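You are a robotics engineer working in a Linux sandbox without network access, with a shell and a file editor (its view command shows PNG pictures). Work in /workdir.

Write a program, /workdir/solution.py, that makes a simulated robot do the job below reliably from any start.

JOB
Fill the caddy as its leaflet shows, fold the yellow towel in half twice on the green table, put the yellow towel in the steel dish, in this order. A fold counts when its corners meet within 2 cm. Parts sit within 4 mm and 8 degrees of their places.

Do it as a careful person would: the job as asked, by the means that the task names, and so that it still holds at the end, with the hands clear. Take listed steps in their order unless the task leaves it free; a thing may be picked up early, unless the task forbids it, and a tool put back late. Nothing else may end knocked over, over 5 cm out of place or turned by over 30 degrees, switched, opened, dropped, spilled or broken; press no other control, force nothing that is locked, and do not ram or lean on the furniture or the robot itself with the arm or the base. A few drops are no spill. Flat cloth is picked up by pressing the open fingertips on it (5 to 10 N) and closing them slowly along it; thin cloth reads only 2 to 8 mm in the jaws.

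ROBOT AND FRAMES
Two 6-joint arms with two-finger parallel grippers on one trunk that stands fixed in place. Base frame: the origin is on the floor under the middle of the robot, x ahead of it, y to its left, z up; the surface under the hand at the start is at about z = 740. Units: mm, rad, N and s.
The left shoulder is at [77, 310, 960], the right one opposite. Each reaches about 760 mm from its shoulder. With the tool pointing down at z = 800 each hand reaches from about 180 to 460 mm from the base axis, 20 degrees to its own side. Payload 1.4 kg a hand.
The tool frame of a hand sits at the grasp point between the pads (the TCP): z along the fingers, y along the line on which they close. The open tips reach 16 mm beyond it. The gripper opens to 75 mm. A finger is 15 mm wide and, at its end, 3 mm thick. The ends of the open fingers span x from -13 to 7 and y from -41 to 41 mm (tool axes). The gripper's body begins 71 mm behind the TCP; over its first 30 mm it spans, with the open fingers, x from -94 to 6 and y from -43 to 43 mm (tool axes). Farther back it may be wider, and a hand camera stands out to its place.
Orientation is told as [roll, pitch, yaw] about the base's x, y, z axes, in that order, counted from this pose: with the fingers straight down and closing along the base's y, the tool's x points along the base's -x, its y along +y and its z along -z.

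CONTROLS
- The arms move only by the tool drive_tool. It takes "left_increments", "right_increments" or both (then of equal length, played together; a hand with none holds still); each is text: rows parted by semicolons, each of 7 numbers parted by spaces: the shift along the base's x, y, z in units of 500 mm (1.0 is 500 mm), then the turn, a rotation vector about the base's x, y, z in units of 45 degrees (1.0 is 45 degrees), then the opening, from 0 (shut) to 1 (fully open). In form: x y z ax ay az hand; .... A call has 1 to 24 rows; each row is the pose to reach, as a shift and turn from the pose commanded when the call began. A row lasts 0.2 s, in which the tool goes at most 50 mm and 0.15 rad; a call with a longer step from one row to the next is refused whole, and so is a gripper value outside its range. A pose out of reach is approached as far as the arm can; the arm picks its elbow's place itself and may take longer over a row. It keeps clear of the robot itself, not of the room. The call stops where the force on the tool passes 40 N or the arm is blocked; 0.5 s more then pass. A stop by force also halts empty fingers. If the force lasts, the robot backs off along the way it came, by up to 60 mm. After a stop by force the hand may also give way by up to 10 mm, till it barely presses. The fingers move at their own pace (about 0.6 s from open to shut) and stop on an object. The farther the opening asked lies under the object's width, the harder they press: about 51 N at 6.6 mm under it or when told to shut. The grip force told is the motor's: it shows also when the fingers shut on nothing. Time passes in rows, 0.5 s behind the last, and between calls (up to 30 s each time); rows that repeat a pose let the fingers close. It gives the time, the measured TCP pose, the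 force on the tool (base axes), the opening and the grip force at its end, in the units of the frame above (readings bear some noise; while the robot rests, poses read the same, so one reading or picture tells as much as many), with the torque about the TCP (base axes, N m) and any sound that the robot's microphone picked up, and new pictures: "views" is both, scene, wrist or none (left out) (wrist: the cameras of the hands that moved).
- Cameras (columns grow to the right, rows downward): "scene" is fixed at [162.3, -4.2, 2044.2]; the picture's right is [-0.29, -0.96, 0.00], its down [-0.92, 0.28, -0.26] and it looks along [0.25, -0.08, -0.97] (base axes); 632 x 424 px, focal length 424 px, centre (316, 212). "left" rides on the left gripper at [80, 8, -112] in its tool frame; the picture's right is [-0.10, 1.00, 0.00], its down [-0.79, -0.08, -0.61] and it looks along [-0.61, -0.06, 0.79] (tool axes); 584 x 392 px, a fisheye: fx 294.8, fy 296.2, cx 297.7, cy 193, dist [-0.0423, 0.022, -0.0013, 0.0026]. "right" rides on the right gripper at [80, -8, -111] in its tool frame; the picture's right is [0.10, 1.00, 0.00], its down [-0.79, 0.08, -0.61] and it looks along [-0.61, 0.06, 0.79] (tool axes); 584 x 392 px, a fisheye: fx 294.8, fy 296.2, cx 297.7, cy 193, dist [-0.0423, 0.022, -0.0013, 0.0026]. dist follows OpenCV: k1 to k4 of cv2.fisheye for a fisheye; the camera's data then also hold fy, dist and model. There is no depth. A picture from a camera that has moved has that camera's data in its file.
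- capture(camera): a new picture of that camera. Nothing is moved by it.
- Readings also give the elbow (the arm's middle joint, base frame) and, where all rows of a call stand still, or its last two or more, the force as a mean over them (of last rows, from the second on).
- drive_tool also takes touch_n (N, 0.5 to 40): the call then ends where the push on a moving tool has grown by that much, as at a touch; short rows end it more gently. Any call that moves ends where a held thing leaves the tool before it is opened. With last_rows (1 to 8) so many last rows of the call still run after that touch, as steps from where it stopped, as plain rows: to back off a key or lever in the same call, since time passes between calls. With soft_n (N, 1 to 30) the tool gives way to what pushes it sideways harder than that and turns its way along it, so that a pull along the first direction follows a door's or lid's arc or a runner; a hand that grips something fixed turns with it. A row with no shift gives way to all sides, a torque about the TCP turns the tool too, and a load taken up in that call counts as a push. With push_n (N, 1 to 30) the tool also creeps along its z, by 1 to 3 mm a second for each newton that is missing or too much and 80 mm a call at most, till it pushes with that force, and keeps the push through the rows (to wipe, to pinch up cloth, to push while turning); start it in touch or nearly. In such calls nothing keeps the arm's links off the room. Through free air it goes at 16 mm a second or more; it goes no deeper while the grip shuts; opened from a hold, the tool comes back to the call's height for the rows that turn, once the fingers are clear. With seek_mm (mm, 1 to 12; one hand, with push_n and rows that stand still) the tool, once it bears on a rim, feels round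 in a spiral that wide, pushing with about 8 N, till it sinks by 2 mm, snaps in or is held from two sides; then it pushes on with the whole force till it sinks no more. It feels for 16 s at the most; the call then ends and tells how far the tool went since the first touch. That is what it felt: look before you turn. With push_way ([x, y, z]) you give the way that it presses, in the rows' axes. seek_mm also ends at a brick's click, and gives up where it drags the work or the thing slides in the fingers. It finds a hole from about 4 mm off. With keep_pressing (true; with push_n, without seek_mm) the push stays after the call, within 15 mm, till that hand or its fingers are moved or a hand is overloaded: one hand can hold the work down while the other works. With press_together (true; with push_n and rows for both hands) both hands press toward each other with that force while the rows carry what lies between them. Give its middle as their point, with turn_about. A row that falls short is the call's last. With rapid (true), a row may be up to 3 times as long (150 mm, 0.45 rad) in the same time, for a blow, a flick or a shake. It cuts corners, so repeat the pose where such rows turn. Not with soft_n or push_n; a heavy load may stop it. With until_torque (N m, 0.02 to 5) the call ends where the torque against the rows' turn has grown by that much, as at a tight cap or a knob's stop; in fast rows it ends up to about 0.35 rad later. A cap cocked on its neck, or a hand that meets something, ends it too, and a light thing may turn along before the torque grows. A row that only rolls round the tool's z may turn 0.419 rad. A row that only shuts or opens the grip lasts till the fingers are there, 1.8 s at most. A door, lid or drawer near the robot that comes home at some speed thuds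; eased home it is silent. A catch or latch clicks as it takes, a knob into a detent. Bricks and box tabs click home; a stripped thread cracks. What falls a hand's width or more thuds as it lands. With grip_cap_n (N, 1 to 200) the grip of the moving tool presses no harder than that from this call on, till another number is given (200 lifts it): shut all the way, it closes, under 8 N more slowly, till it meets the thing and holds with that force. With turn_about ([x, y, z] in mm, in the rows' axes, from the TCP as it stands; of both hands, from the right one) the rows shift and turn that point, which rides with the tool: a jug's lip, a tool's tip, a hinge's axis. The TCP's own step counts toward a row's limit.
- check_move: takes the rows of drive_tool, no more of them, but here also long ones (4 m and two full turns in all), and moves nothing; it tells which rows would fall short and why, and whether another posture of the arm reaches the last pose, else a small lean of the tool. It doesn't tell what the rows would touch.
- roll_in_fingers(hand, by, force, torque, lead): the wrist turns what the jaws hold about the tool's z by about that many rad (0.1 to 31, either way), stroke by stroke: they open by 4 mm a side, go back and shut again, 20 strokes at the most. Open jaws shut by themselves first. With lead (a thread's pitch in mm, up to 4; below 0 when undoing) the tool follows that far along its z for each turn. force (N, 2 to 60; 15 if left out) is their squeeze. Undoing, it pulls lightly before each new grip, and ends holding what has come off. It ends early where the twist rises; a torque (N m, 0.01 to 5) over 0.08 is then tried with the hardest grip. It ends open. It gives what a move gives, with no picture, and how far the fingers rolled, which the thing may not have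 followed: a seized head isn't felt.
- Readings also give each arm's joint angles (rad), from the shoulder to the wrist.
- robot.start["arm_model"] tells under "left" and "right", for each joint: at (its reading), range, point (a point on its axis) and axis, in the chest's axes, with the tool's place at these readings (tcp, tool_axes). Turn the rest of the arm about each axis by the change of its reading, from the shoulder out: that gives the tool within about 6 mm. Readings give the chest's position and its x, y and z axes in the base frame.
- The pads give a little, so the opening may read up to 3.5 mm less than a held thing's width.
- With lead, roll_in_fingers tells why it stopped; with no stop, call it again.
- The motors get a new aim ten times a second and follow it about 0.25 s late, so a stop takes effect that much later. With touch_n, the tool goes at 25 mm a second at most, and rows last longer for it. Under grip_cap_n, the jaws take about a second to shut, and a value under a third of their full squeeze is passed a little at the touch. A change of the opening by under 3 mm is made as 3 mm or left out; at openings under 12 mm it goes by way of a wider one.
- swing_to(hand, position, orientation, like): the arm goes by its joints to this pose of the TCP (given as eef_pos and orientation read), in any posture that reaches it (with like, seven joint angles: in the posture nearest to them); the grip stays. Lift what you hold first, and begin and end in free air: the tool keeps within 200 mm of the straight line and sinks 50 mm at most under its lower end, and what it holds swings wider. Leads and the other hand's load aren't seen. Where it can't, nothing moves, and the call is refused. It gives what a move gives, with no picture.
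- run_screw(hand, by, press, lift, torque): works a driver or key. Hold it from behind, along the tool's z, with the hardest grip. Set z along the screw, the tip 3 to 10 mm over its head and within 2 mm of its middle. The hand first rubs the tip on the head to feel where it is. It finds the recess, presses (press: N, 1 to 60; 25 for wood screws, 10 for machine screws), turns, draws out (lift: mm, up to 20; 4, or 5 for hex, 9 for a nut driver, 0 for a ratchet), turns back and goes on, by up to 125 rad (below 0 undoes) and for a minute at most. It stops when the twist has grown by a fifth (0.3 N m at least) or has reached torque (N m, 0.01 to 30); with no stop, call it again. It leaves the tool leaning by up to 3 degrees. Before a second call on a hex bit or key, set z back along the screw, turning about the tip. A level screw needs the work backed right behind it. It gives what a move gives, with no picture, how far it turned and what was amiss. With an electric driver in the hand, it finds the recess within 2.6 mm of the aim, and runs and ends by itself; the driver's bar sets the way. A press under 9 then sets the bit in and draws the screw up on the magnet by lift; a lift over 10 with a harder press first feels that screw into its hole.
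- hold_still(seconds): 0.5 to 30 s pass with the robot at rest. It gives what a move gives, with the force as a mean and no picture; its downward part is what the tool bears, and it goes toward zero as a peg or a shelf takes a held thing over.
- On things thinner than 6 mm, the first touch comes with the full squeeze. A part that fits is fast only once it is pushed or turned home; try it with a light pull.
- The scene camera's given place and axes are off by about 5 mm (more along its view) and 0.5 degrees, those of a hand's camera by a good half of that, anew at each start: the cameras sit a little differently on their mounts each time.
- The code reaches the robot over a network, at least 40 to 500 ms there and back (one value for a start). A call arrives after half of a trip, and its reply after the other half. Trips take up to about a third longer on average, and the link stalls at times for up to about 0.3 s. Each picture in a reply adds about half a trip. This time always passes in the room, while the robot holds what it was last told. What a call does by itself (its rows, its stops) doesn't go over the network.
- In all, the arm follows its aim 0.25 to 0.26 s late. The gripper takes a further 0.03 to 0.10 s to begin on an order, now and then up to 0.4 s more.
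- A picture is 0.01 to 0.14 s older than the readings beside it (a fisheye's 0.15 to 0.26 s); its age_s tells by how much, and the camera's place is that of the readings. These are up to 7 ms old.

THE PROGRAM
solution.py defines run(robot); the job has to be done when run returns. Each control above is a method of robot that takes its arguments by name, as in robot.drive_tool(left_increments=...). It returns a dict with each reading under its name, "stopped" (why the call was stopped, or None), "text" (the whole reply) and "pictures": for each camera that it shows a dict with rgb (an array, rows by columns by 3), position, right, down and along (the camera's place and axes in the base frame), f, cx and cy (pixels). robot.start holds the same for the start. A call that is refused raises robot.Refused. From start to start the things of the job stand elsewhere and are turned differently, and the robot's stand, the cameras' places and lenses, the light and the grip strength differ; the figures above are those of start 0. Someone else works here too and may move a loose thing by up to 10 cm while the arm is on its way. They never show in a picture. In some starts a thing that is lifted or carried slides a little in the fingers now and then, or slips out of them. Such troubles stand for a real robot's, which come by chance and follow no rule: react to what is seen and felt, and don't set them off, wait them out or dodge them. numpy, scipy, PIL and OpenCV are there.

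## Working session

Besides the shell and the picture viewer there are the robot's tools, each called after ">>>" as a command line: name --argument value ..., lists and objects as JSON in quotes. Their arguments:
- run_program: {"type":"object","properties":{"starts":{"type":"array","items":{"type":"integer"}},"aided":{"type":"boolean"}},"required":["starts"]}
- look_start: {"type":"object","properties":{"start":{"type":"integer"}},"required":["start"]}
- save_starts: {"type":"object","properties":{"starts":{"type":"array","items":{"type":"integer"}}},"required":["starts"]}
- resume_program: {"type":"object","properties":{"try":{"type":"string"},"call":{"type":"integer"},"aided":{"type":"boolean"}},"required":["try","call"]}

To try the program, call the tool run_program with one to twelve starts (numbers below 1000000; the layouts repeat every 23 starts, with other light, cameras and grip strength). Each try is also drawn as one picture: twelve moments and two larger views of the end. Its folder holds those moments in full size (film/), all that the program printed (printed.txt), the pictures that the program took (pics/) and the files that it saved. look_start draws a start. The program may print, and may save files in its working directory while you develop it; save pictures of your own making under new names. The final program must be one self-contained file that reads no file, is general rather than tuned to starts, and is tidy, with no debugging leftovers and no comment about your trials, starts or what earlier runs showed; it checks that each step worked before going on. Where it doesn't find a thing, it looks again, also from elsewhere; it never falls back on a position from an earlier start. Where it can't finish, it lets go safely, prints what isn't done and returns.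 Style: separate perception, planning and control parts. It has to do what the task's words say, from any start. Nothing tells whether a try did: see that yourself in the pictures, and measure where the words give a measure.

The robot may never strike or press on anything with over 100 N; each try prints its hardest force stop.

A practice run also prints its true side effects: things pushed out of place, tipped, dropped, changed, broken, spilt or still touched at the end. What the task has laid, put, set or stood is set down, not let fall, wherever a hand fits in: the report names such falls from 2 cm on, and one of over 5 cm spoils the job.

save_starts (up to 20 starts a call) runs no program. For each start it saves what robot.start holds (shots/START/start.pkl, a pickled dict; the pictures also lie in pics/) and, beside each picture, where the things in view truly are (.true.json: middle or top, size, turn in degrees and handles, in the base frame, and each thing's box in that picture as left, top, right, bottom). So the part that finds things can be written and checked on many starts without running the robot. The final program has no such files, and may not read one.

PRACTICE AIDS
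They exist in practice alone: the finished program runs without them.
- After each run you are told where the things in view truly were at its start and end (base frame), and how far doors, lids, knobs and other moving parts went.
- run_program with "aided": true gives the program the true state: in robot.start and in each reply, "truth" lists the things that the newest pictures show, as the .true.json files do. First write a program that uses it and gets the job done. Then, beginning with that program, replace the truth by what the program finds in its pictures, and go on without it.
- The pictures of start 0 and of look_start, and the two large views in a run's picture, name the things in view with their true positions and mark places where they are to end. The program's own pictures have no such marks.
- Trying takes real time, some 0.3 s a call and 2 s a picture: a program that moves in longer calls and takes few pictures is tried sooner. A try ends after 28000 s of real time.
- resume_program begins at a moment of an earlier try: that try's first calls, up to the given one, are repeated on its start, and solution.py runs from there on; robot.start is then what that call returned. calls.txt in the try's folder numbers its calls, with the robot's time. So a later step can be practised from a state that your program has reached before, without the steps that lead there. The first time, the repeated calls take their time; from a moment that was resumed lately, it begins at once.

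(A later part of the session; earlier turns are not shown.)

```bash
cd /workdir && ls runs | tail -15 && ls runs/018_start5 | head -40 && cat w/tops.py w/pics.py w/p9.py && cat src/e_transfer.py | sed -n 1,179p
```

```text
016_start7
016_start9
017_start9
018_start0
018_start1
018_start10
018_start2
018_start21
018_start3
018_start4
018_start5
018_start6
018_start7
018_start8
018_start9
calls.txt
dbg.txt
film
film.png
log.pkl
map_164.pkl
map_183.pkl
map_206.pkl
map_246.pkl
map_273.pkl
pics
printed.txt
solution.py
state_caddy.pkl
state_f1.pkl
state_f2.pkl
top_164_hems.png
top_183_hems.png
top_206_hems.png
top_246_f1.png
top_273_f2.png
import sys,glob; sys.path.insert(0,'/workdir/w'); from mont import mont
import numpy as np
runs=sorted(glob.glob(f'/workdir/runs/{sys.argv[1]}*')); sc=float(sys.argv[2]) if len(sys.argv)>2 else .75
F=[sorted(glob.glob(r+'/top_*.png')) for r in runs]; n=max(map(len,F)); ims=[];lab=[]
for r,f in zip(runs,F):
    ims+=f+[np.zeros((9,9,3),np.uint8)]*(n-len(f)); lab+=[r.split('start')[-1]+' '+x.split('top_')[-1][:-4] for x in f]+['']*(n-len(f))
cols=n*max(1,int(1900/(300*sc*n)))
mont(ims,cols,'/workdir/w/a.png',scale=sc,labels=lab)
import sys,glob; sys.path.insert(0,'/workdir/src'); sys.path.insert(0,'/workdir/w')
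import dev,cv2; from mont import mont
# usage: pics.py run[,run..] from to [cols] [scale] [cams]
runs=sys.argv[1].split(','); a,b=int(sys.argv[2]),int(sys.argv[3]); cols=int(sys.argv[4]) if len(sys.argv)>4 else 4; sc=float(sys.argv[5]) if len(sys.argv)>5 else .75
cams=sys.argv[6] if len(sys.argv)>6 else 'slr'
ims=[];lab=[]
for run in runs:
  for n,name,kw,r in dev.load(f'/workdir/runs/{run}/log.pkl',False):
    if a<=n<=b:
        for c,p in r['pictures'].items():
            if c[0] in cams: ims.append(cv2.imdecode(p['rgb'],1)[...,::-1].copy()); lab.append(f'{run[-7:]} {n}{c[0]}')
mont(ims,cols,'/workdir/w/a.png',scale=sc,labels=lab); print(len(ims))
import sys; sys.path.insert(0,'/workdir/w'); sys.path.insert(0,'/workdir/src')
from p7 import *; from e_cloth import *
np.set_printoptions(precision=0,suppress=True)
for k in range(int(sys.argv[1]),23,2):
    sc,T=scene_of(k); sp=Space(sc); P=TransferPlanner(sp); C=ClothPlanner(sp); cal=sc.calibration; t=time.time(); out=[]
    pu=P.caddy_pull()
    if pu: cal.state[cal.CADDY][:2]+=pu[2][:2]
    for n in SEATS: sc.seated[n]=seat_in_caddy(n)
    sc.follow_caddy(); site,y=C.site(); y0=cal.caddy.p[1]
    def slide(y):
        for _ in range(3):
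            if abs(cal.caddy.p[1]-y)<15: return
            p=P.caddy_push(y)
            if p is None: out.append('NOPUSH'); return
            way=unit(p[2].p-p[1].p); m=p[2]@p[1].shifted(12*way).inverse()@cal.caddy; cal.state[cal.CADDY]=(*m.p[:2],bearing(m.R[:,0])); sc.follow_caddy(); out.append(f'{p[0][0]}{tilt_of(p[1])*57:.0f}->{m.p[:2]}')
    if y>y0: slide(y)
    c=np.array(T['yellow towel']['own_corners']); b=unit(at_height(c[1]-c[2],0)); q=Corner(at_height(c[2],743),rot_z(-1.45)@b,b,0,0)
    d=C.stretch(q)
    if d:
        e=d.way[-1].to_world(19*UP); out.append(f'pull {d.side[0]} {e[:2]} span {np.linalg.norm(e-c[1])+28:.0f} t{tilt_of(d.way[-1])*57:.0f}')
        a=unit(at_height(e-c[1],0)); L=Corner(at_height(e-250*a,743),a,rot_z(1.57)@a,0,0)
        d=C.drag('right',L,site+(0,139,0),heading(-.5)); out.append(f'L {L.point[:2]} '+(f'cost {d.cost:.1f}' if d else 'NODRAG'))
    else: out.append('NOPULL')
    if y>y0: slide(y0)
    print(k,site[:2],round(y0),*out,'%.0fs'%(time.time()-t),flush=True)
from e_space import *  # build: drop

# ======================================================================================
# Planning: taking a part from one place to another
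# ======================================================================================
# Heights above a part's foot: of the fingertips, and of the middle of the stretch that the pads hold.
GRIPS = {"bowl": (25.0, 34.0), "soap": (15.0, 21.0), "lid": (12.5, 19.5), "wax": (34.0, 44.0),
         "oil": (27.0, 37.0), "talc": (45.0, 57.0), "flask": (38.0, 50.0), "brush": (64.0, 77.0)}
HOLES_BEYOND = 240.0
TILTS = (-0.15, 0.0, 0.12, 0.25, 0.4, 0.55, 0.7, 0.85)
TURNS = np.radians([0, 15, -15, 30, -30, 45, -45, 60, -60, 75, -75, 90, -90, 105, -105])


def grip_width(name):
    return 2 * SHAPES[name].radius_at(GRIPS[name][1])


def grip_pose(name, foot, yaw, tilt):
    """The hand that holds the upright part with its foot at this point."""
    tips, middle = GRIPS[name]
    hand = tip_pose(np.asarray(foot) + tips * UP, hand_axes(yaw, tilt))
    z = np.arange(FINGER_TIP, -15.0, -0.5)
    pad = hand.to_world(np.stack([np.maximum((6.5 + finger_far_edge(z)) / 2, -5.0), 0 * z, z], axis=1))
    centre = pad[np.argmin(np.abs(pad[:, 2] - foot[2] - middle))]
    return hand.shifted(at_height(foot - centre, 0.0))


class Stop:
    """Where a hand takes or leaves a part: its pose, the pose above it, its opening, and how good that is."""

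    def __init__(self, pose, above, opening, merit):
        self.pose, self.above, self.opening, self.merit = pose, above, opening, merit
        self.shortfall = 0.0


class Transfer:
    def __init__(self, side, pick, merit):
        self.side, self.pick, self.merit = side, pick, merit


def best_of(choices):
    return max(filter(None, choices), key=lambda choice: choice.merit, default=None)


class TransferPlanner:
    """Chooses the hand, its tilt and its turns at both ends so that the part stays upright and nothing is touched."""

    def __init__(self, space):
        self.space, self.scene = space, space.scene

    def stop(self, side, name, pose, plays, ignore=(), least=3.0):
        """The stop at this pose, with the fingers clear of the part by the widest of the plays that fits; or None."""
        space, kinematics = self.space, self.space.kinematics[side]
        above = pose.shifted((SHAPES[name].height - GRIPS[name][0] + 18.0) * UP)
        if not space.reaches(side, pose, 0.12) or not space.reaches(side, above, 0.06):
            return None
        ease = 5.0 * min(kinematics.margin(above), 0.4) - 1.2 * abs(kinematics.inverse(pose)[0][5])
        for play in plays:
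            opening = min(FULL_OPENING, grip_width(name) + 2 * play)
            room = min(space.clearance(side, place, opening, ignore=(name, "arm", "towel", *ignore))
                       for place in (pose, pose.toward(above, 0.5), above))
            if room >= least + 0.5 * (play - plays[-1]):
                towel = self.scene.things.get("towel")
                soft = 0.0 if towel is None else min(0.0, towel.gap(space.balls(side, pose, opening)))
                eye = (pose @ space.calibration.mounts[side]).p + 25.0 * UP
                below = at_height(pose.p, CADDY_TOP) + np.outer(np.arange(0.0, -41.0, -10.0), (1.0, 0.0, 0.0))
                blind = PLATE.hides(eye, below).mean()
                return Stop(pose, above, opening, min(room, 10.0) + play + 0.2 * soft + ease - 5.0 * blind)
        return None

    def pick(self, side, name, tilt):
        """The best stop at the part, which stands upright or nearly so."""
        part = self.scene.things[name].pose
        yaws = self.space.kinematics[side].azimuth(part.p) + TURNS
        lean = Pose(part.p, rot(np.cross(UP, part.R[:, 2])))
        ignore = ("bowl",) if name in ("soap", "lid") and part.p[2] > TABLE_Z + 5.0 else ()
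        return best_of(self.stop(side, name, lean @ grip_pose(name, np.zeros(3), yaw, tilt), (8.0, 5.0), ignore)
                       for yaw in yaws)

    def upright_poses(self, side, foot, grip):
        """Hand poses all round that hold the part, gripped at `grip` in the tool frame, upright on this point."""
        hand = Pose(foot, np.eye(3)) @ grip.inverse()
        first = self.space.kinematics[side].azimuth(foot) - bearing(np.cross(hand.R[:, 1], UP))
        return [Pose(foot, rot_z(first + turn)) @ grip.inverse() for turn in TURNS]

    def place(self, side, name, grip):
        """The best stop that leaves the part in its seat, or as little short of it as the fingers can go."""
        seat = self.scene.seat(name).p
        if name != "soap":
            ignore = ("caddy", "bowl") if name == "lid" else ("caddy",)
            return best_of(self.stop(side, name, pose, (6.0, 3.5), ignore) for pose in self.upright_poses(side, seat, grip))
        for shortfall in np.arange(0.0, 24.1, 3.0):
            stop = best_of(self.stop(side, name, pose, (1.5,), least=1.0)
                           for pose in self.upright_poses(side, seat + shortfall * UP, grip)[::2])
            if stop is not None:
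                stop.shortfall, stop.merit = shortfall, stop.merit - 0.5 * shortfall - 8.0 * (shortfall > 16.0)
                return stop
        return None

    def free_spots(self, name):
        """Places on the table where the part could stand clear of the other things, the handiest first."""
        spots = Grid((260.0, -350.0), (500.0, 450.0), 30.0).points(TABLE_Z).reshape(-1, 3)
        room = np.min([thing.distance(spots + 8.0 * UP) for key, thing in self.scene.things.items() if key != name]
                      + [self.scene.calibration.inside_table(spots) - 30.0], axis=0) - SHAPES[name].radius
        handy = np.minimum(room, 60.0) - 0.15 * np.linalg.norm((spots - (350.0, 100.0, 0.0))[:, :2], axis=1)
        return [spots[k] for k in np.argsort(-handy) if room[k] > 20.0]

    def set_down(self, side, name, grip):
        """The best stop that leaves the part upright on a free spot of the table."""
        for spot in self.free_spots(name)[:12]:
            stop = best_of(self.stop(side, name, pose, (6.0,)) for pose in self.upright_poses(side, spot, grip))
            if stop is not None:
                return stop
        return None

    def caddy_pull(self):
        """The hand, its pose on the wall at the bowl's hole, and the shift that gets the holes clear of the plate.

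        None if they are clear as it is.
        """
        space, caddy = self.space, self.scene.calibration.caddy
        need = HOLES_BEYOND - min(self.scene.seat(name).p[0] for name in CADDY_HOLES)
        if need < 10.0:
            return None
        x, y, radius = CADDY_HOLES["bowl"]
        wall = caddy.to_world(((x - radius - CADDY_HALF[0]) / 2, y, -11.0))
        hand = tip_pose(wall, hand_axes(bearing(caddy.R[:, 1] * np.sign(caddy.R[0, 1])), -0.1))
        rim = np.column_stack([caddy.to_world(caddy_outline(()).points) - 15.0 * UP, np.ones(len(caddy_outline(()).points))])
        parts = [thing for name, thing in self.scene.things.items() if name not in ("caddy", "towel")]
        pulls = []
        for side, ahead, across in itertools.product(SIDES, np.arange(need, 9.0, -9.0), (0.0, 15.0, -15.0, 30.0, -30.0)):
            shift = np.array([ahead, across, 0.0])
            if all(space.reaches(side, hand.shifted(step)) for step in (shift, 40.0 * UP)):
                room = min(thing.gap(rim + (*shift, 0.0)) for thing in parts)
                room = min(room, space.clearance(side, hand.shifted(shift), 40.0, ignore=("caddy", "towel", "arm")) + 8.0)
                merit = min(room, 20.0) + 0.6 * ahead - 0.1 * abs(across) + 5.0 * min(space.kinematics[side].margin(hand), 0.5)
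                pulls += [(merit, side, hand, shift)] if room > 10.0 else []
        return max(pulls, key=lambda pull: pull[0])[1:] if pulls else None

    def caddy_push(self, y):
        """The hand that slides the filled caddy farthest toward this y, with its first and last pose; or None.

        The open fingers push on an end of the caddy, with their straight edges or, tilted, with their sloping ones.
        """
        space, caddy = self.space, self.scene.calibration.caddy
        need = y - caddy.p[1]
        way = caddy.R[:, 0] * np.sign(caddy.R[1, 0] * need)
        face = at_height(caddy.p - way * CADDY_HALF[0], TABLE_Z + 11.0)
        square = rot_z(math.atan(way[0] / way[1]))
        pushes = []
        for side, (sign, tilt), off in itertools.product(SIDES, ((-1, 0.0), (-1, -0.15), (1, 0.6), (1, 0.75)), (0.0, 12.0)):
            touch = tip_pose(face - 7.0 * way + (off, 0.0, 0.0), hand_axes(bearing(sign * way), tilt))
            first = touch.shifted(-12.0 * way)
            room = min(space.clearance(side, pose, FULL_OPENING, ignore=("caddy", "towel", "arm"))
                       for pose in (touch, first.shifted(50.0 * UP), first))
            if room < 3.0 or not all(space.reaches(side, first.shifted(rise * UP), 0.1) for rise in (0.0, 50.0)):
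                continue
            for share in (1.0, 0.8, 0.6, 0.4, 0.2):
                last = Pose(caddy.p + (0.0, share * need, 0.0), square) @ touch.shifted(-caddy.p)
                if all(space.reaches(side, pose, 0.1) and space.clearance(
                        side, pose, FULL_OPENING, ignore=(*SEATS, "caddy", "towel", "arm")) > 3.0
                       for pose in straight(touch, last) + [last.shifted(50.0 * UP - 12.0 * way)]):
                    pushes.append((10.0 * share - abs(tilt) + 0.02 * min(room, 15.0) - 0.01 * off, side, first, last))
                    break
        return max(pushes, key=lambda push: push[0])[1:] if pushes else None

    def transfer(self, name, shunned=()):
        """The best way to take the part so that it can be put in its seat, or else be set down somewhere handier."""
        picks = [(side, tilt, self.pick(side, name, tilt)) for side, tilt in itertools.product(SIDES, TILTS)]
        for finish in (self.place, self.set_down):
            transfers = []
            for side, tilt, pick in picks:
                end = pick and finish(side, name, pick.pose.inverse() @ self.scene.things[name].pose)
                if end:
                    merit = pick.merit + end.merit - 6.0 * abs(tilt - 0.1) - 6.0 * shunned.count(side)
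                    transfers.append(Transfer(side, pick, merit))
            if transfers:
                return best_of(transfers)
        return None
```

```bash
cd /workdir && grep -n -A60 "pushed" runs/018_start5/dbg.txt | cut -c1-260 | head -70
```

```text
146:151 pushed [371.3 238.5 754. ] [373.1 234.6  -1.6]
147-153 push left [370.1 105.6 770. ] [373.1 137.  770. ] None [-0.  0.  0.]
148:159 pushed [372.6 240.  758.2] [372.8 239.3  -1.6]
149-159 saved caddy
150-164 hems corners [[462, -148, 743], [347, -257, 752], [440, -371, 743], [538, -183, 743]] open 0.33 top 804.0  
151-164    [] maxgap 224.0 e10 [-115. -109.    9.] e23 [ -98. -188.    0.] e03 [-76.  35.   0.]
152-164 drag right [ 473.9 -102.8  743. ] 1.7 [336.7  17.2 762. ]
153-166 sight right (array([-1.6,  1.1,  0. ]), 1.9736365271834833)
154-172 pinch right 40.0 6.0 tilt 0.0 width 7.0
155-183 hems corners [[390, -34, 743], [317, -261, 744], [565, -246, 743], [437, 1, 743]] open 0.54 top 782.0  
156-183    [(array([ 305.6, -264.2]), array([ 562.1, -250.8]), 2.6)] maxgap 288.0 e10 [ -73. -227.    1.] e23 [ 128. -247.    0.] e03 [-47. -35.   0.]
157-183 drag right [ 305.6 -264.2  743. ] 1.17 [322.8  49.4 762. ]
158-185 sight right (array([0.4, 1.1, 0.1]), 0.7751718039467175)
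159-190 pinch right 40.0 6.0 tilt 0.0 width 3.6
160-206 hems corners [[449, 51, 743], [296, 67, 743], [376, -172, 743], [501, 43, 743]] open 0.44 top 799.0  
161-206    [(array([289.4,  68.6]), array([ 368.2, -177.3]), 2.0)] maxgap 252.0 e10 [-153.   16.    0.] e23 [-125. -215.    0.] e03 [-52.   8.   0.]
162-209 sight left (array([-0.2,  0.3,  0. ]), 1.0459469642117976)
163-214 pinch left 40.0 6.0 tilt 0.0 width 6.2
164-216 sight right (array([-1.2,  2.1,  0. ]), 0.3874086498869271)
165-221 pinch right 40.0 6.0 tilt 0.0 width 6.0
166-225 hang corners [[313, 70, 811], [277, 31, 1113], [271, -165, 1126], [321, -192, 811]] open 0.13 top 1150.0  
167-225    hands [ 273.5   24.7 1131.7] [ 271.3 -165.2 1133.1] e10 [-36. -39. 302.] e23 [-50.  27. 315.]
168-228 apex corners [[363, 89, 743], [484, 37, 897], [485, -162, 912], [344, -179, 743]] open 0.47 top 928.0  
169-228    hands [483.7  24.8 914.4] [ 488.7 -164.1  914.4] e10 [121. -52. 154.] e23 [141.  17. 169.]
170-231 lower {'left': array([356.1,  90. , 743.3]), 'right': array([ 335. , -180.9,  743. ])}
171-231 near corners [[363, 89, 743], [374, 41, 791], [374, -166, 805], [344, -179, 743]] open 0.48 top 819.0  
172-231    hands [376.   25.3 805.2] [ 376.9 -165.5  806.2] e10 [ 11. -48.  48.] e23 [30. 13. 62.]
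173-234 lower {'left': array([357.2,  90.3, 743.4]), 'right': array([ 334.6, -180.3,  743. ])}
174-241 left corners [[359, 94, 743], [360, 85, 749], [341, -168, 749], [340, -183, 743]] open 0.49 top 769.0  
175-241    hands [368.7  66.9 786.4] [ 350.  -158.8  786.1] e10 [ 1. -9.  6.] e23 [ 1. 15.  6.]
176-246 f1 corners [[359, 94, 743], [360, 85, 749], [341, -168, 749], [340, -183, 743]] open 0.49 top 769.0  
177-246    [439.  -54.7 743. ] 202 290 -3 maxgap 278.0 e10 [ 1. -9.  6.] e23 [ 1. 15.  6.] e03 [ 19. 277.   0.]
178-246 saved f1
179-253 pinch right 56 9 tilt 0.0 width 8.6
180-256 hang corners [[353, -165, 743], [354, -173, 749], [355, -236, 962], [374, -247, 950]] open 0.14 top 994.0  
181-256    tips [ 418.8 -205.7  972.2] 8.6
182-259 apex corners [[353, -162, 743], [352, -171, 748], [358, -94, 827], [372, -104, 810]] open 0.26 top 848.0  
183-259    tips [425.9 -63.2 826.9] 8.6
184-262 low corners [[353, -162, 743], [351, -172, 749], [356, -133, 766], [369, -134, 754]] open 0.24 top 802.0  
185-262    tips [ 423.4 -114.8  780.6] 8.6
186-270 done corners [[353, -160, 743], [351, -170, 748], [341, -133, 770], [363, -128, 753]] open 0.26 top 797.0  
187-270    tips [ 421.8 -136.1  794. ] 55.6
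188-273 f2 corners [[353, -160, 743], [351, -170, 748], [341, -133, 770], [363, -128, 753]] open 0.26 top 797.0  
189-273    [ 426.5 -129.8  743. ] 205 161 1 maxgap 44.0 e10 [ -2. -10.   5.] e23 [-22.  -5.  17.] e03 [-10. -32. -10.]
190-273 saved f2
191-280 pinch right 70 12 tilt 0.0 width 12.0
192-283 lift corners [[352, -171, 794], [372, -161, 795], [373, -136, 868], [387, -126, 858]] open 0.17 top 934.0  
193-283    tips [ 407.6 -130.7  898.6] 12.0
```

```bash
cd /workdir && python w/tops.py 018_start 0.6 && (time python w/p9.py 0 > w/p9_0.txt 2>&1 &) ; (time python w/p9.py 1 > w/p9_1.txt 2>&1 &) ; sleep 1
```

```text
(no output)
```

View /workdir/w/a.png

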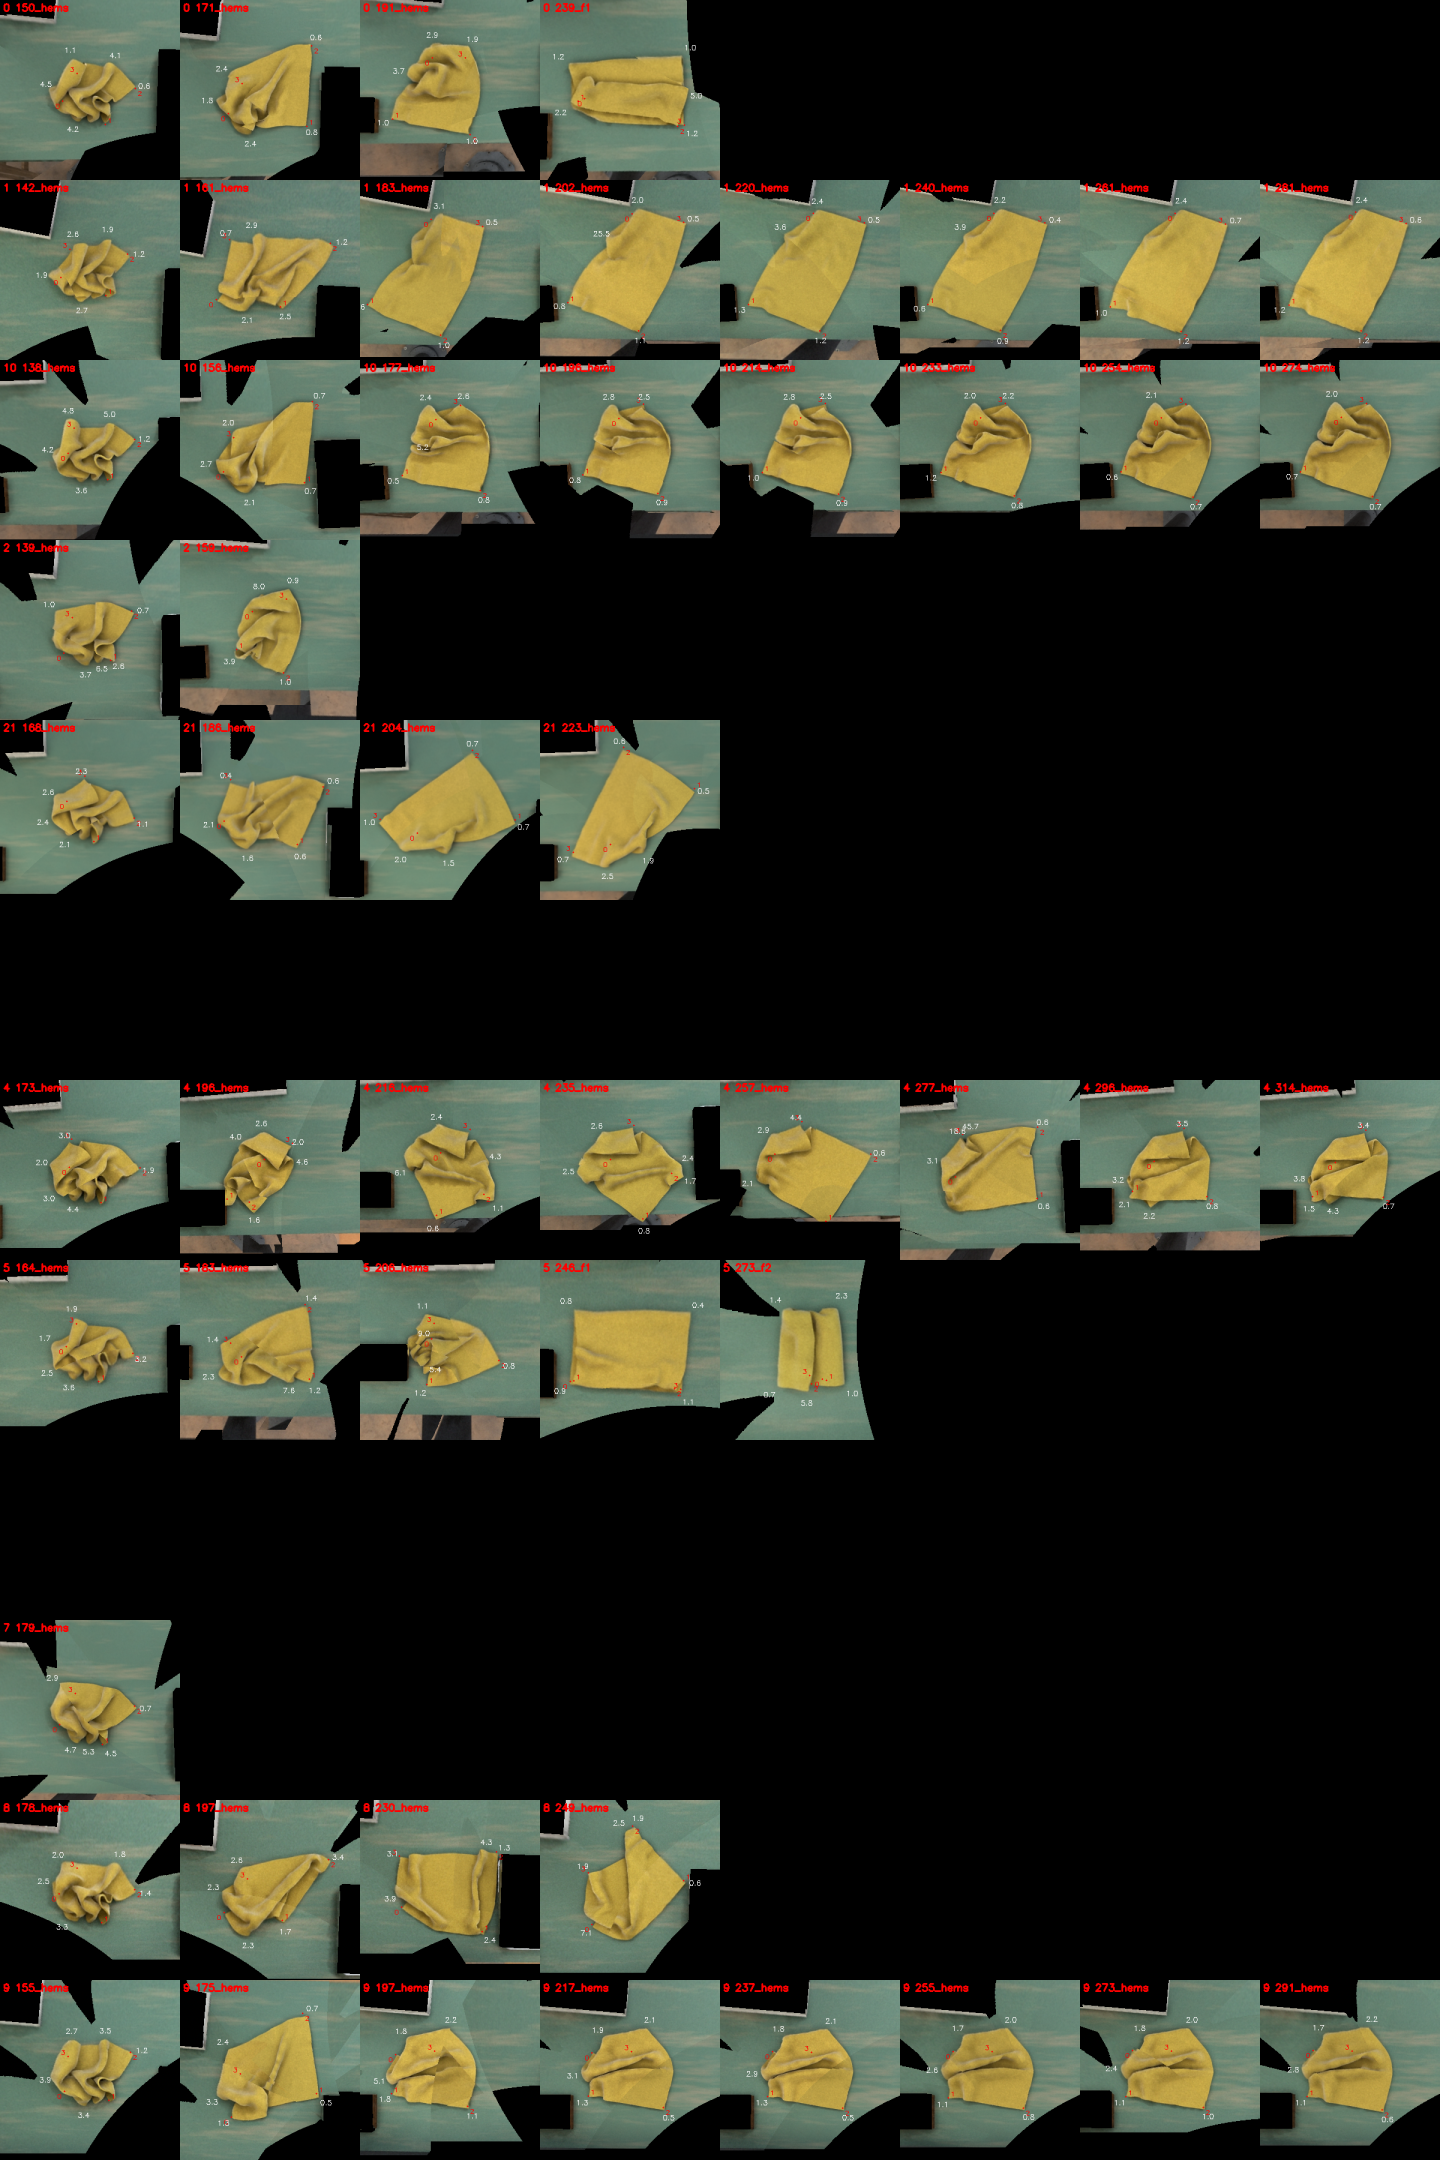

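```bash
cd /workdir && cat w/p9_0.txt w/p9_1.txt; sed -n 1,60p w/p7.py; grep -n "def search_dish" -A32 src/c_things.py; grep -n "^SHAPES" -A16 src/c_things.py
```

```text
0 [320. -70.] 148 l0->[334. 254.] pull r [ 669. -369.] span 350 t31 L [ 435. -281.] cost 0.0 l0->[334. 148.] 0s
2 [300. -70.] 381 pull r [ 707. -278.] span 376 t40 L [ 484. -163.] cost 0.0 0s
4 [300. -70.] 181 l0->[289. 254.] pull r [ 622. -401.] span 371 t23 L [ 418. -256.] cost 0.0 l0->[289. 181.] 0s
6 [300. -70.] 223 l0->[276. 254.] pull r [ 600. -287.] span 352 t14 L [ 382. -164.] cost 0.0 l0->[276. 223.] 0s
8 [300. -70.] 231 l0->[275. 254.] pull r [ 574. -290.] span 344 t9 L [ 363. -156.] cost 0.0 l0->[275. 231.] 0s
10 [300. -70.] 224 l0->[293. 254.] pull r [ 657. -317.] span 358 t28 L [ 422. -232.] cost 0.0 l0->[293. 224.] 0s
12 [ 300. -114.] 86 l0->[295. 210.] pull r [ 668. -481.] span 346 t37 L [ 433. -396.] cost 0.0 l0->[295.  86.] 0s
14 [300. -70.] -19 r34->[262. 254.] pull r [ 585. -405.] span 386 t14 L [ 359. -298.] cost 0.0 l9->[262.  36.] l34->[262. -19.] 1s
16 [320. -70.] 300 pull r [ 703. -306.] span 380 t40 L [ 480. -193.] cost 0.0 0s
18 [300. -70.] 275 pull r [ 671. -336.] span 355 t28 L [ 477. -178.] cost 0.0 0s
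20 [300. -70.] 131 l0->[281. 254.] pull r [ 628. -388.] span 366 t23 L [ 415. -257.] cost 0.0 l0->[281. 131.] 0s
22 [300. -70.] 184 l0->[292. 254.] pull r [ 691. -429.] span 369 t40 L [ 478. -298.] cost 0.0 l0->[292. 184.] 0s
1 [300. -70.] 180 l0->[310. 254.] pull r [ 759. -380.] span 344 t46 L [ 517. -318.] cost 0.0 l0->[310. 180.] 1s
3 [ 300. -114.] 109 l0->[265. 210.] pull r [ 546. -481.] span 368 t3 L [ 314. -387.] cost 0.0 l0->[265. 109.] 0s
5 [300. -70.] 71 r34->[375. 254.] pull r [ 614. -420.] span 341 t23 L [ 400. -290.] cost 0.0 l0->[375.  71.] 0s
7 [300. -70.] 35 l0->[307. 254.] pull r [ 638. -448.] span 370 t28 L [ 436. -301.] cost 0.0 l0->[307.  35.] 0s
9 [300. -70.] 181 l0->[241. 254.] pull r [ 669. -340.] span 373 t31 L [ 424. -292.] cost 0.0 l0->[241. 181.] 1s
11 [320. -70.] 323 pull r [ 669. -257.] span 364 t31 L [ 442. -154.] cost 0.0 0s
13 [300. -70.] 181 l0->[295. 254.] pull r [ 526. -369.] span 351 t0 L [ 310. -245.] cost 0.0 l0->[295. 181.] 0s
15 [300. -70.] 253 pull r [ 645. -345.] span 368 t26 L [ 428. -221.] cost 0.0 0s
17 [ 300. -114.] -35 r34->[381. 210.] pull r [ 635. -502.] span 351 t31 L [ 430. -359.] cost 0.0 l34->[381. -35.] 0s
19 [300. -70.] 267 pull r [ 678. -305.] span 351 t31 L [ 493. -136.] cost 0.1 0s
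21 [300. -70.] 138 l0->[292. 254.] pull r [ 627. -397.] span 378 t23 L [ 437. -234.] cost 0.0 l0->[292. 138.] 0s
import sys; sys.path.insert(0,'/workdir/w'); sys.path.insert(0,'/workdir/src')
from e_transfer import *; from truth import *; import pickle,time
def scene_of(k):
    T=truth(k)
    if k+23<40:
        for a,b in truth(k+23).items(): T.setdefault(a,b)
    st=pickle.load(open(f'/workdir/shots/{k}/start.pkl','rb'))
    cal=Calibration({s:Kinematics(st['arm_model'][s],np.array(st['chest position'])) for s in SIDES})
    c=T['wooden caddy']; cal.set_caddy([*c['centre'][:2],math.radians(c['yaw'])]); cal.set_table([*T['green table']['top'][:2],0]); sc=Scene(cal); sc.follow_caddy()
    for s in SIDES: cal.mounts[s]=Pose((80,8 if s=='left' else -8,-111),np.eye(3))
    tab=cal.table.p; sc.things['dish']=Block.box(Pose(tab+[-165,-385,15],np.eye(3)),DISH_HALF)
    slope=unit((LEAFLET_HEIGHT,0,LEAFLET_HALF[0])); sc.things['leaflet']=Block(Pose(tab+[212,285,0],np.eye(3)),[slope,slope*(-1,1,1),(0,1,0),(0,-1,0),UP],[LEAFLET_HALF[0]*slope[0]]*2+[240]*2+[LEAFLET_HEIGHT])
    for n in SEATS:
        if NAMES[n] in T: sc.things[n]=Solid.standing(SHAPES[n],T[NAMES[n]]['centre'])
    return sc,T
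if __name__=='__main__':
  for k in range(int(sys.argv[1]),23,2):
    sc,T=scene_of(k); P=TransferPlanner(Space(sc)); out=[]; t=time.time()
    pu=P.caddy_pull()
    if pu: out.append(str((pu[0],pu[2].round()))); sc.calibration.state[sc.calibration.CADDY][:2]+=pu[2][:2]; sc.follow_caddy()
    for n in SEATS:
        if n not in sc.things: out.append('?'); continue
        tr=P.transfer(n); pl=tr and P.place(tr.side,n,tr.pick.pose.inverse()@sc.things[n].pose)
        out.append(n[:2]+(' %s%.0f'%(tr.side[0],math.degrees(math.acos(min(1,-tr.pick.pose.R[2,2]))))+(' RELAY' if not pl else ' d%d'%pl.shortfall if n=='soap' else '') if tr else ' NONE'))
        sc.seated[n]=seat_in_caddy(n); sc.follow_caddy()
    print(k,'|'.join(out),'%.0fs'%(time.time()-t),flush=True)
338:def search_dish(views, calibration):
339-    """The steel dish as a block, or None."""
340-    grid = table_grid(calibration, 4.0)
341-    points = grid.points(TABLE_Z + 2 * DISH_HALF[2])
342-    layer = top_view(views, points, "steel") - top_view(views, points, "table")
343-    score, pose = search_slab(layer, grid, np.radians(np.arange(-90.0, 90.0, 2.0)), DISH_HALF[:2], lambda local: True)
344-    return Block.box(pose.shifted(DISH_HALF[2] * UP), DISH_HALF) if score > 0.3 else None
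345-
346-
347-def search_leaflet(views, calibration):
348-    """The leaflet, which stands like a tent, as a block found by the foot of its front; or None."""
349-    grid = table_grid(calibration, 3.0)
350-    points = grid.points(TABLE_Z)
351-    layer = top_view(views, points, "paper") - top_view(views, points, "table")
352-    score, foot = search_slab(layer, grid, np.radians(np.arange(-50.0, 50.1, 2.0)), (7.0, LEAFLET_HALF[1]),
353-                              lambda local: local[..., 0] < 7.0)
354-    pose = foot @ Pose((LEAFLET_HALF[0] - 12.0, 0.0, 0.0), np.eye(3))
355-    slope = unit((LEAFLET_HEIGHT, 0.0, LEAFLET_HALF[0]))
356-    faces = [slope, slope * (-1, 1, 1), (0, 1, 0), (0, -1, 0), UP]
357-    distances = [LEAFLET_HALF[0] * slope[0]] * 2 + [LEAFLET_HALF[1]] * 2 + [LEAFLET_HEIGHT]
358-    return Block(pose, faces, distances) if score > 0.25 else None
142:SHAPES = {
143-    "bowl": Shape((0, 0), (21, 0, "mirror"), (23.5, 4, "mirror"), (23.5, 20, "mirror"), (28.6, 25, "mirror"),
144-                  (29, 40.8, "mirror"), (27.7, 42.3, "white"), (26, 41.4, "white"), (26, 27, "inside"), (20.5, 22, "inside"),
145-                  (20.5, 4, "inside"), (0, 4, "inside")),
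146-    "soap": Shape((0, 0), (17, 0, "pink"), (18.6, 2.6, "pink"), (18.6, 23.3, "pink"), (16.7, 26, "pink"), (0, 26, "pink")),
147-    "lid": Shape((0, 0), (24.7, 0, "mirror"), (24.7, 5.8, "mirror"), (29.7, 6.2, "mirror"), (29.7, 7, "white"),
148-                 (6.9, 11.1, "white"), (6.9, 24.2, "brown"), (5.5, 26, "brown"), (0, 26, "brown")),
149-    "wax": Shape((0, 0), (10.3, 0, "teal"), (10.9, 0.8, "teal"), (10.9, 33.8, "teal"), (9.9, 33.8, "teal"),
150-                 (9.9, 52.6, "white"), (7.5, 55.9, "white"), (0, 55.9, "white")),
151-    "oil": Shape((0, 0), (10.8, 0, "blue"), (11.4, 0.9, "blue"), (11.4, 18.2, "blue"), (11.4, 39.9, "cream"),
152-                 (11.4, 44.6, "blue"), (7.6, 49.8, "blue"), (8.5, 50.4, "yellow"), (8.5, 63.2, "yellow"),
153-                 (7.9, 63.8, "yellow"), (0, 63.8, "yellow")),
154-    "talc": Shape((0, 0), (13.2, 0, "steel"), (14, 1.3, "steel"), (14, 19.5, "steel"), (14, 57.5, "mint"),
155-                  (14, 65.6, "steel"), (14.1, 65.7, "green"), (14.1, 72.9, "green"), (11.8, 75.1, "green"),
156-                  (0, 75.1, "green")),
157-    "flask": Shape((0, 0), (17, 0, "amber"), (18, 1.8, "amber"), (18, 21, "amber"), (18, 51.6, "cream"),
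158-                   (18, 60.8, "amber"), (7.8, 72.6, "amber"), (7.8, 75.8, "amber"), (10.4, 76.1, "black"),
```

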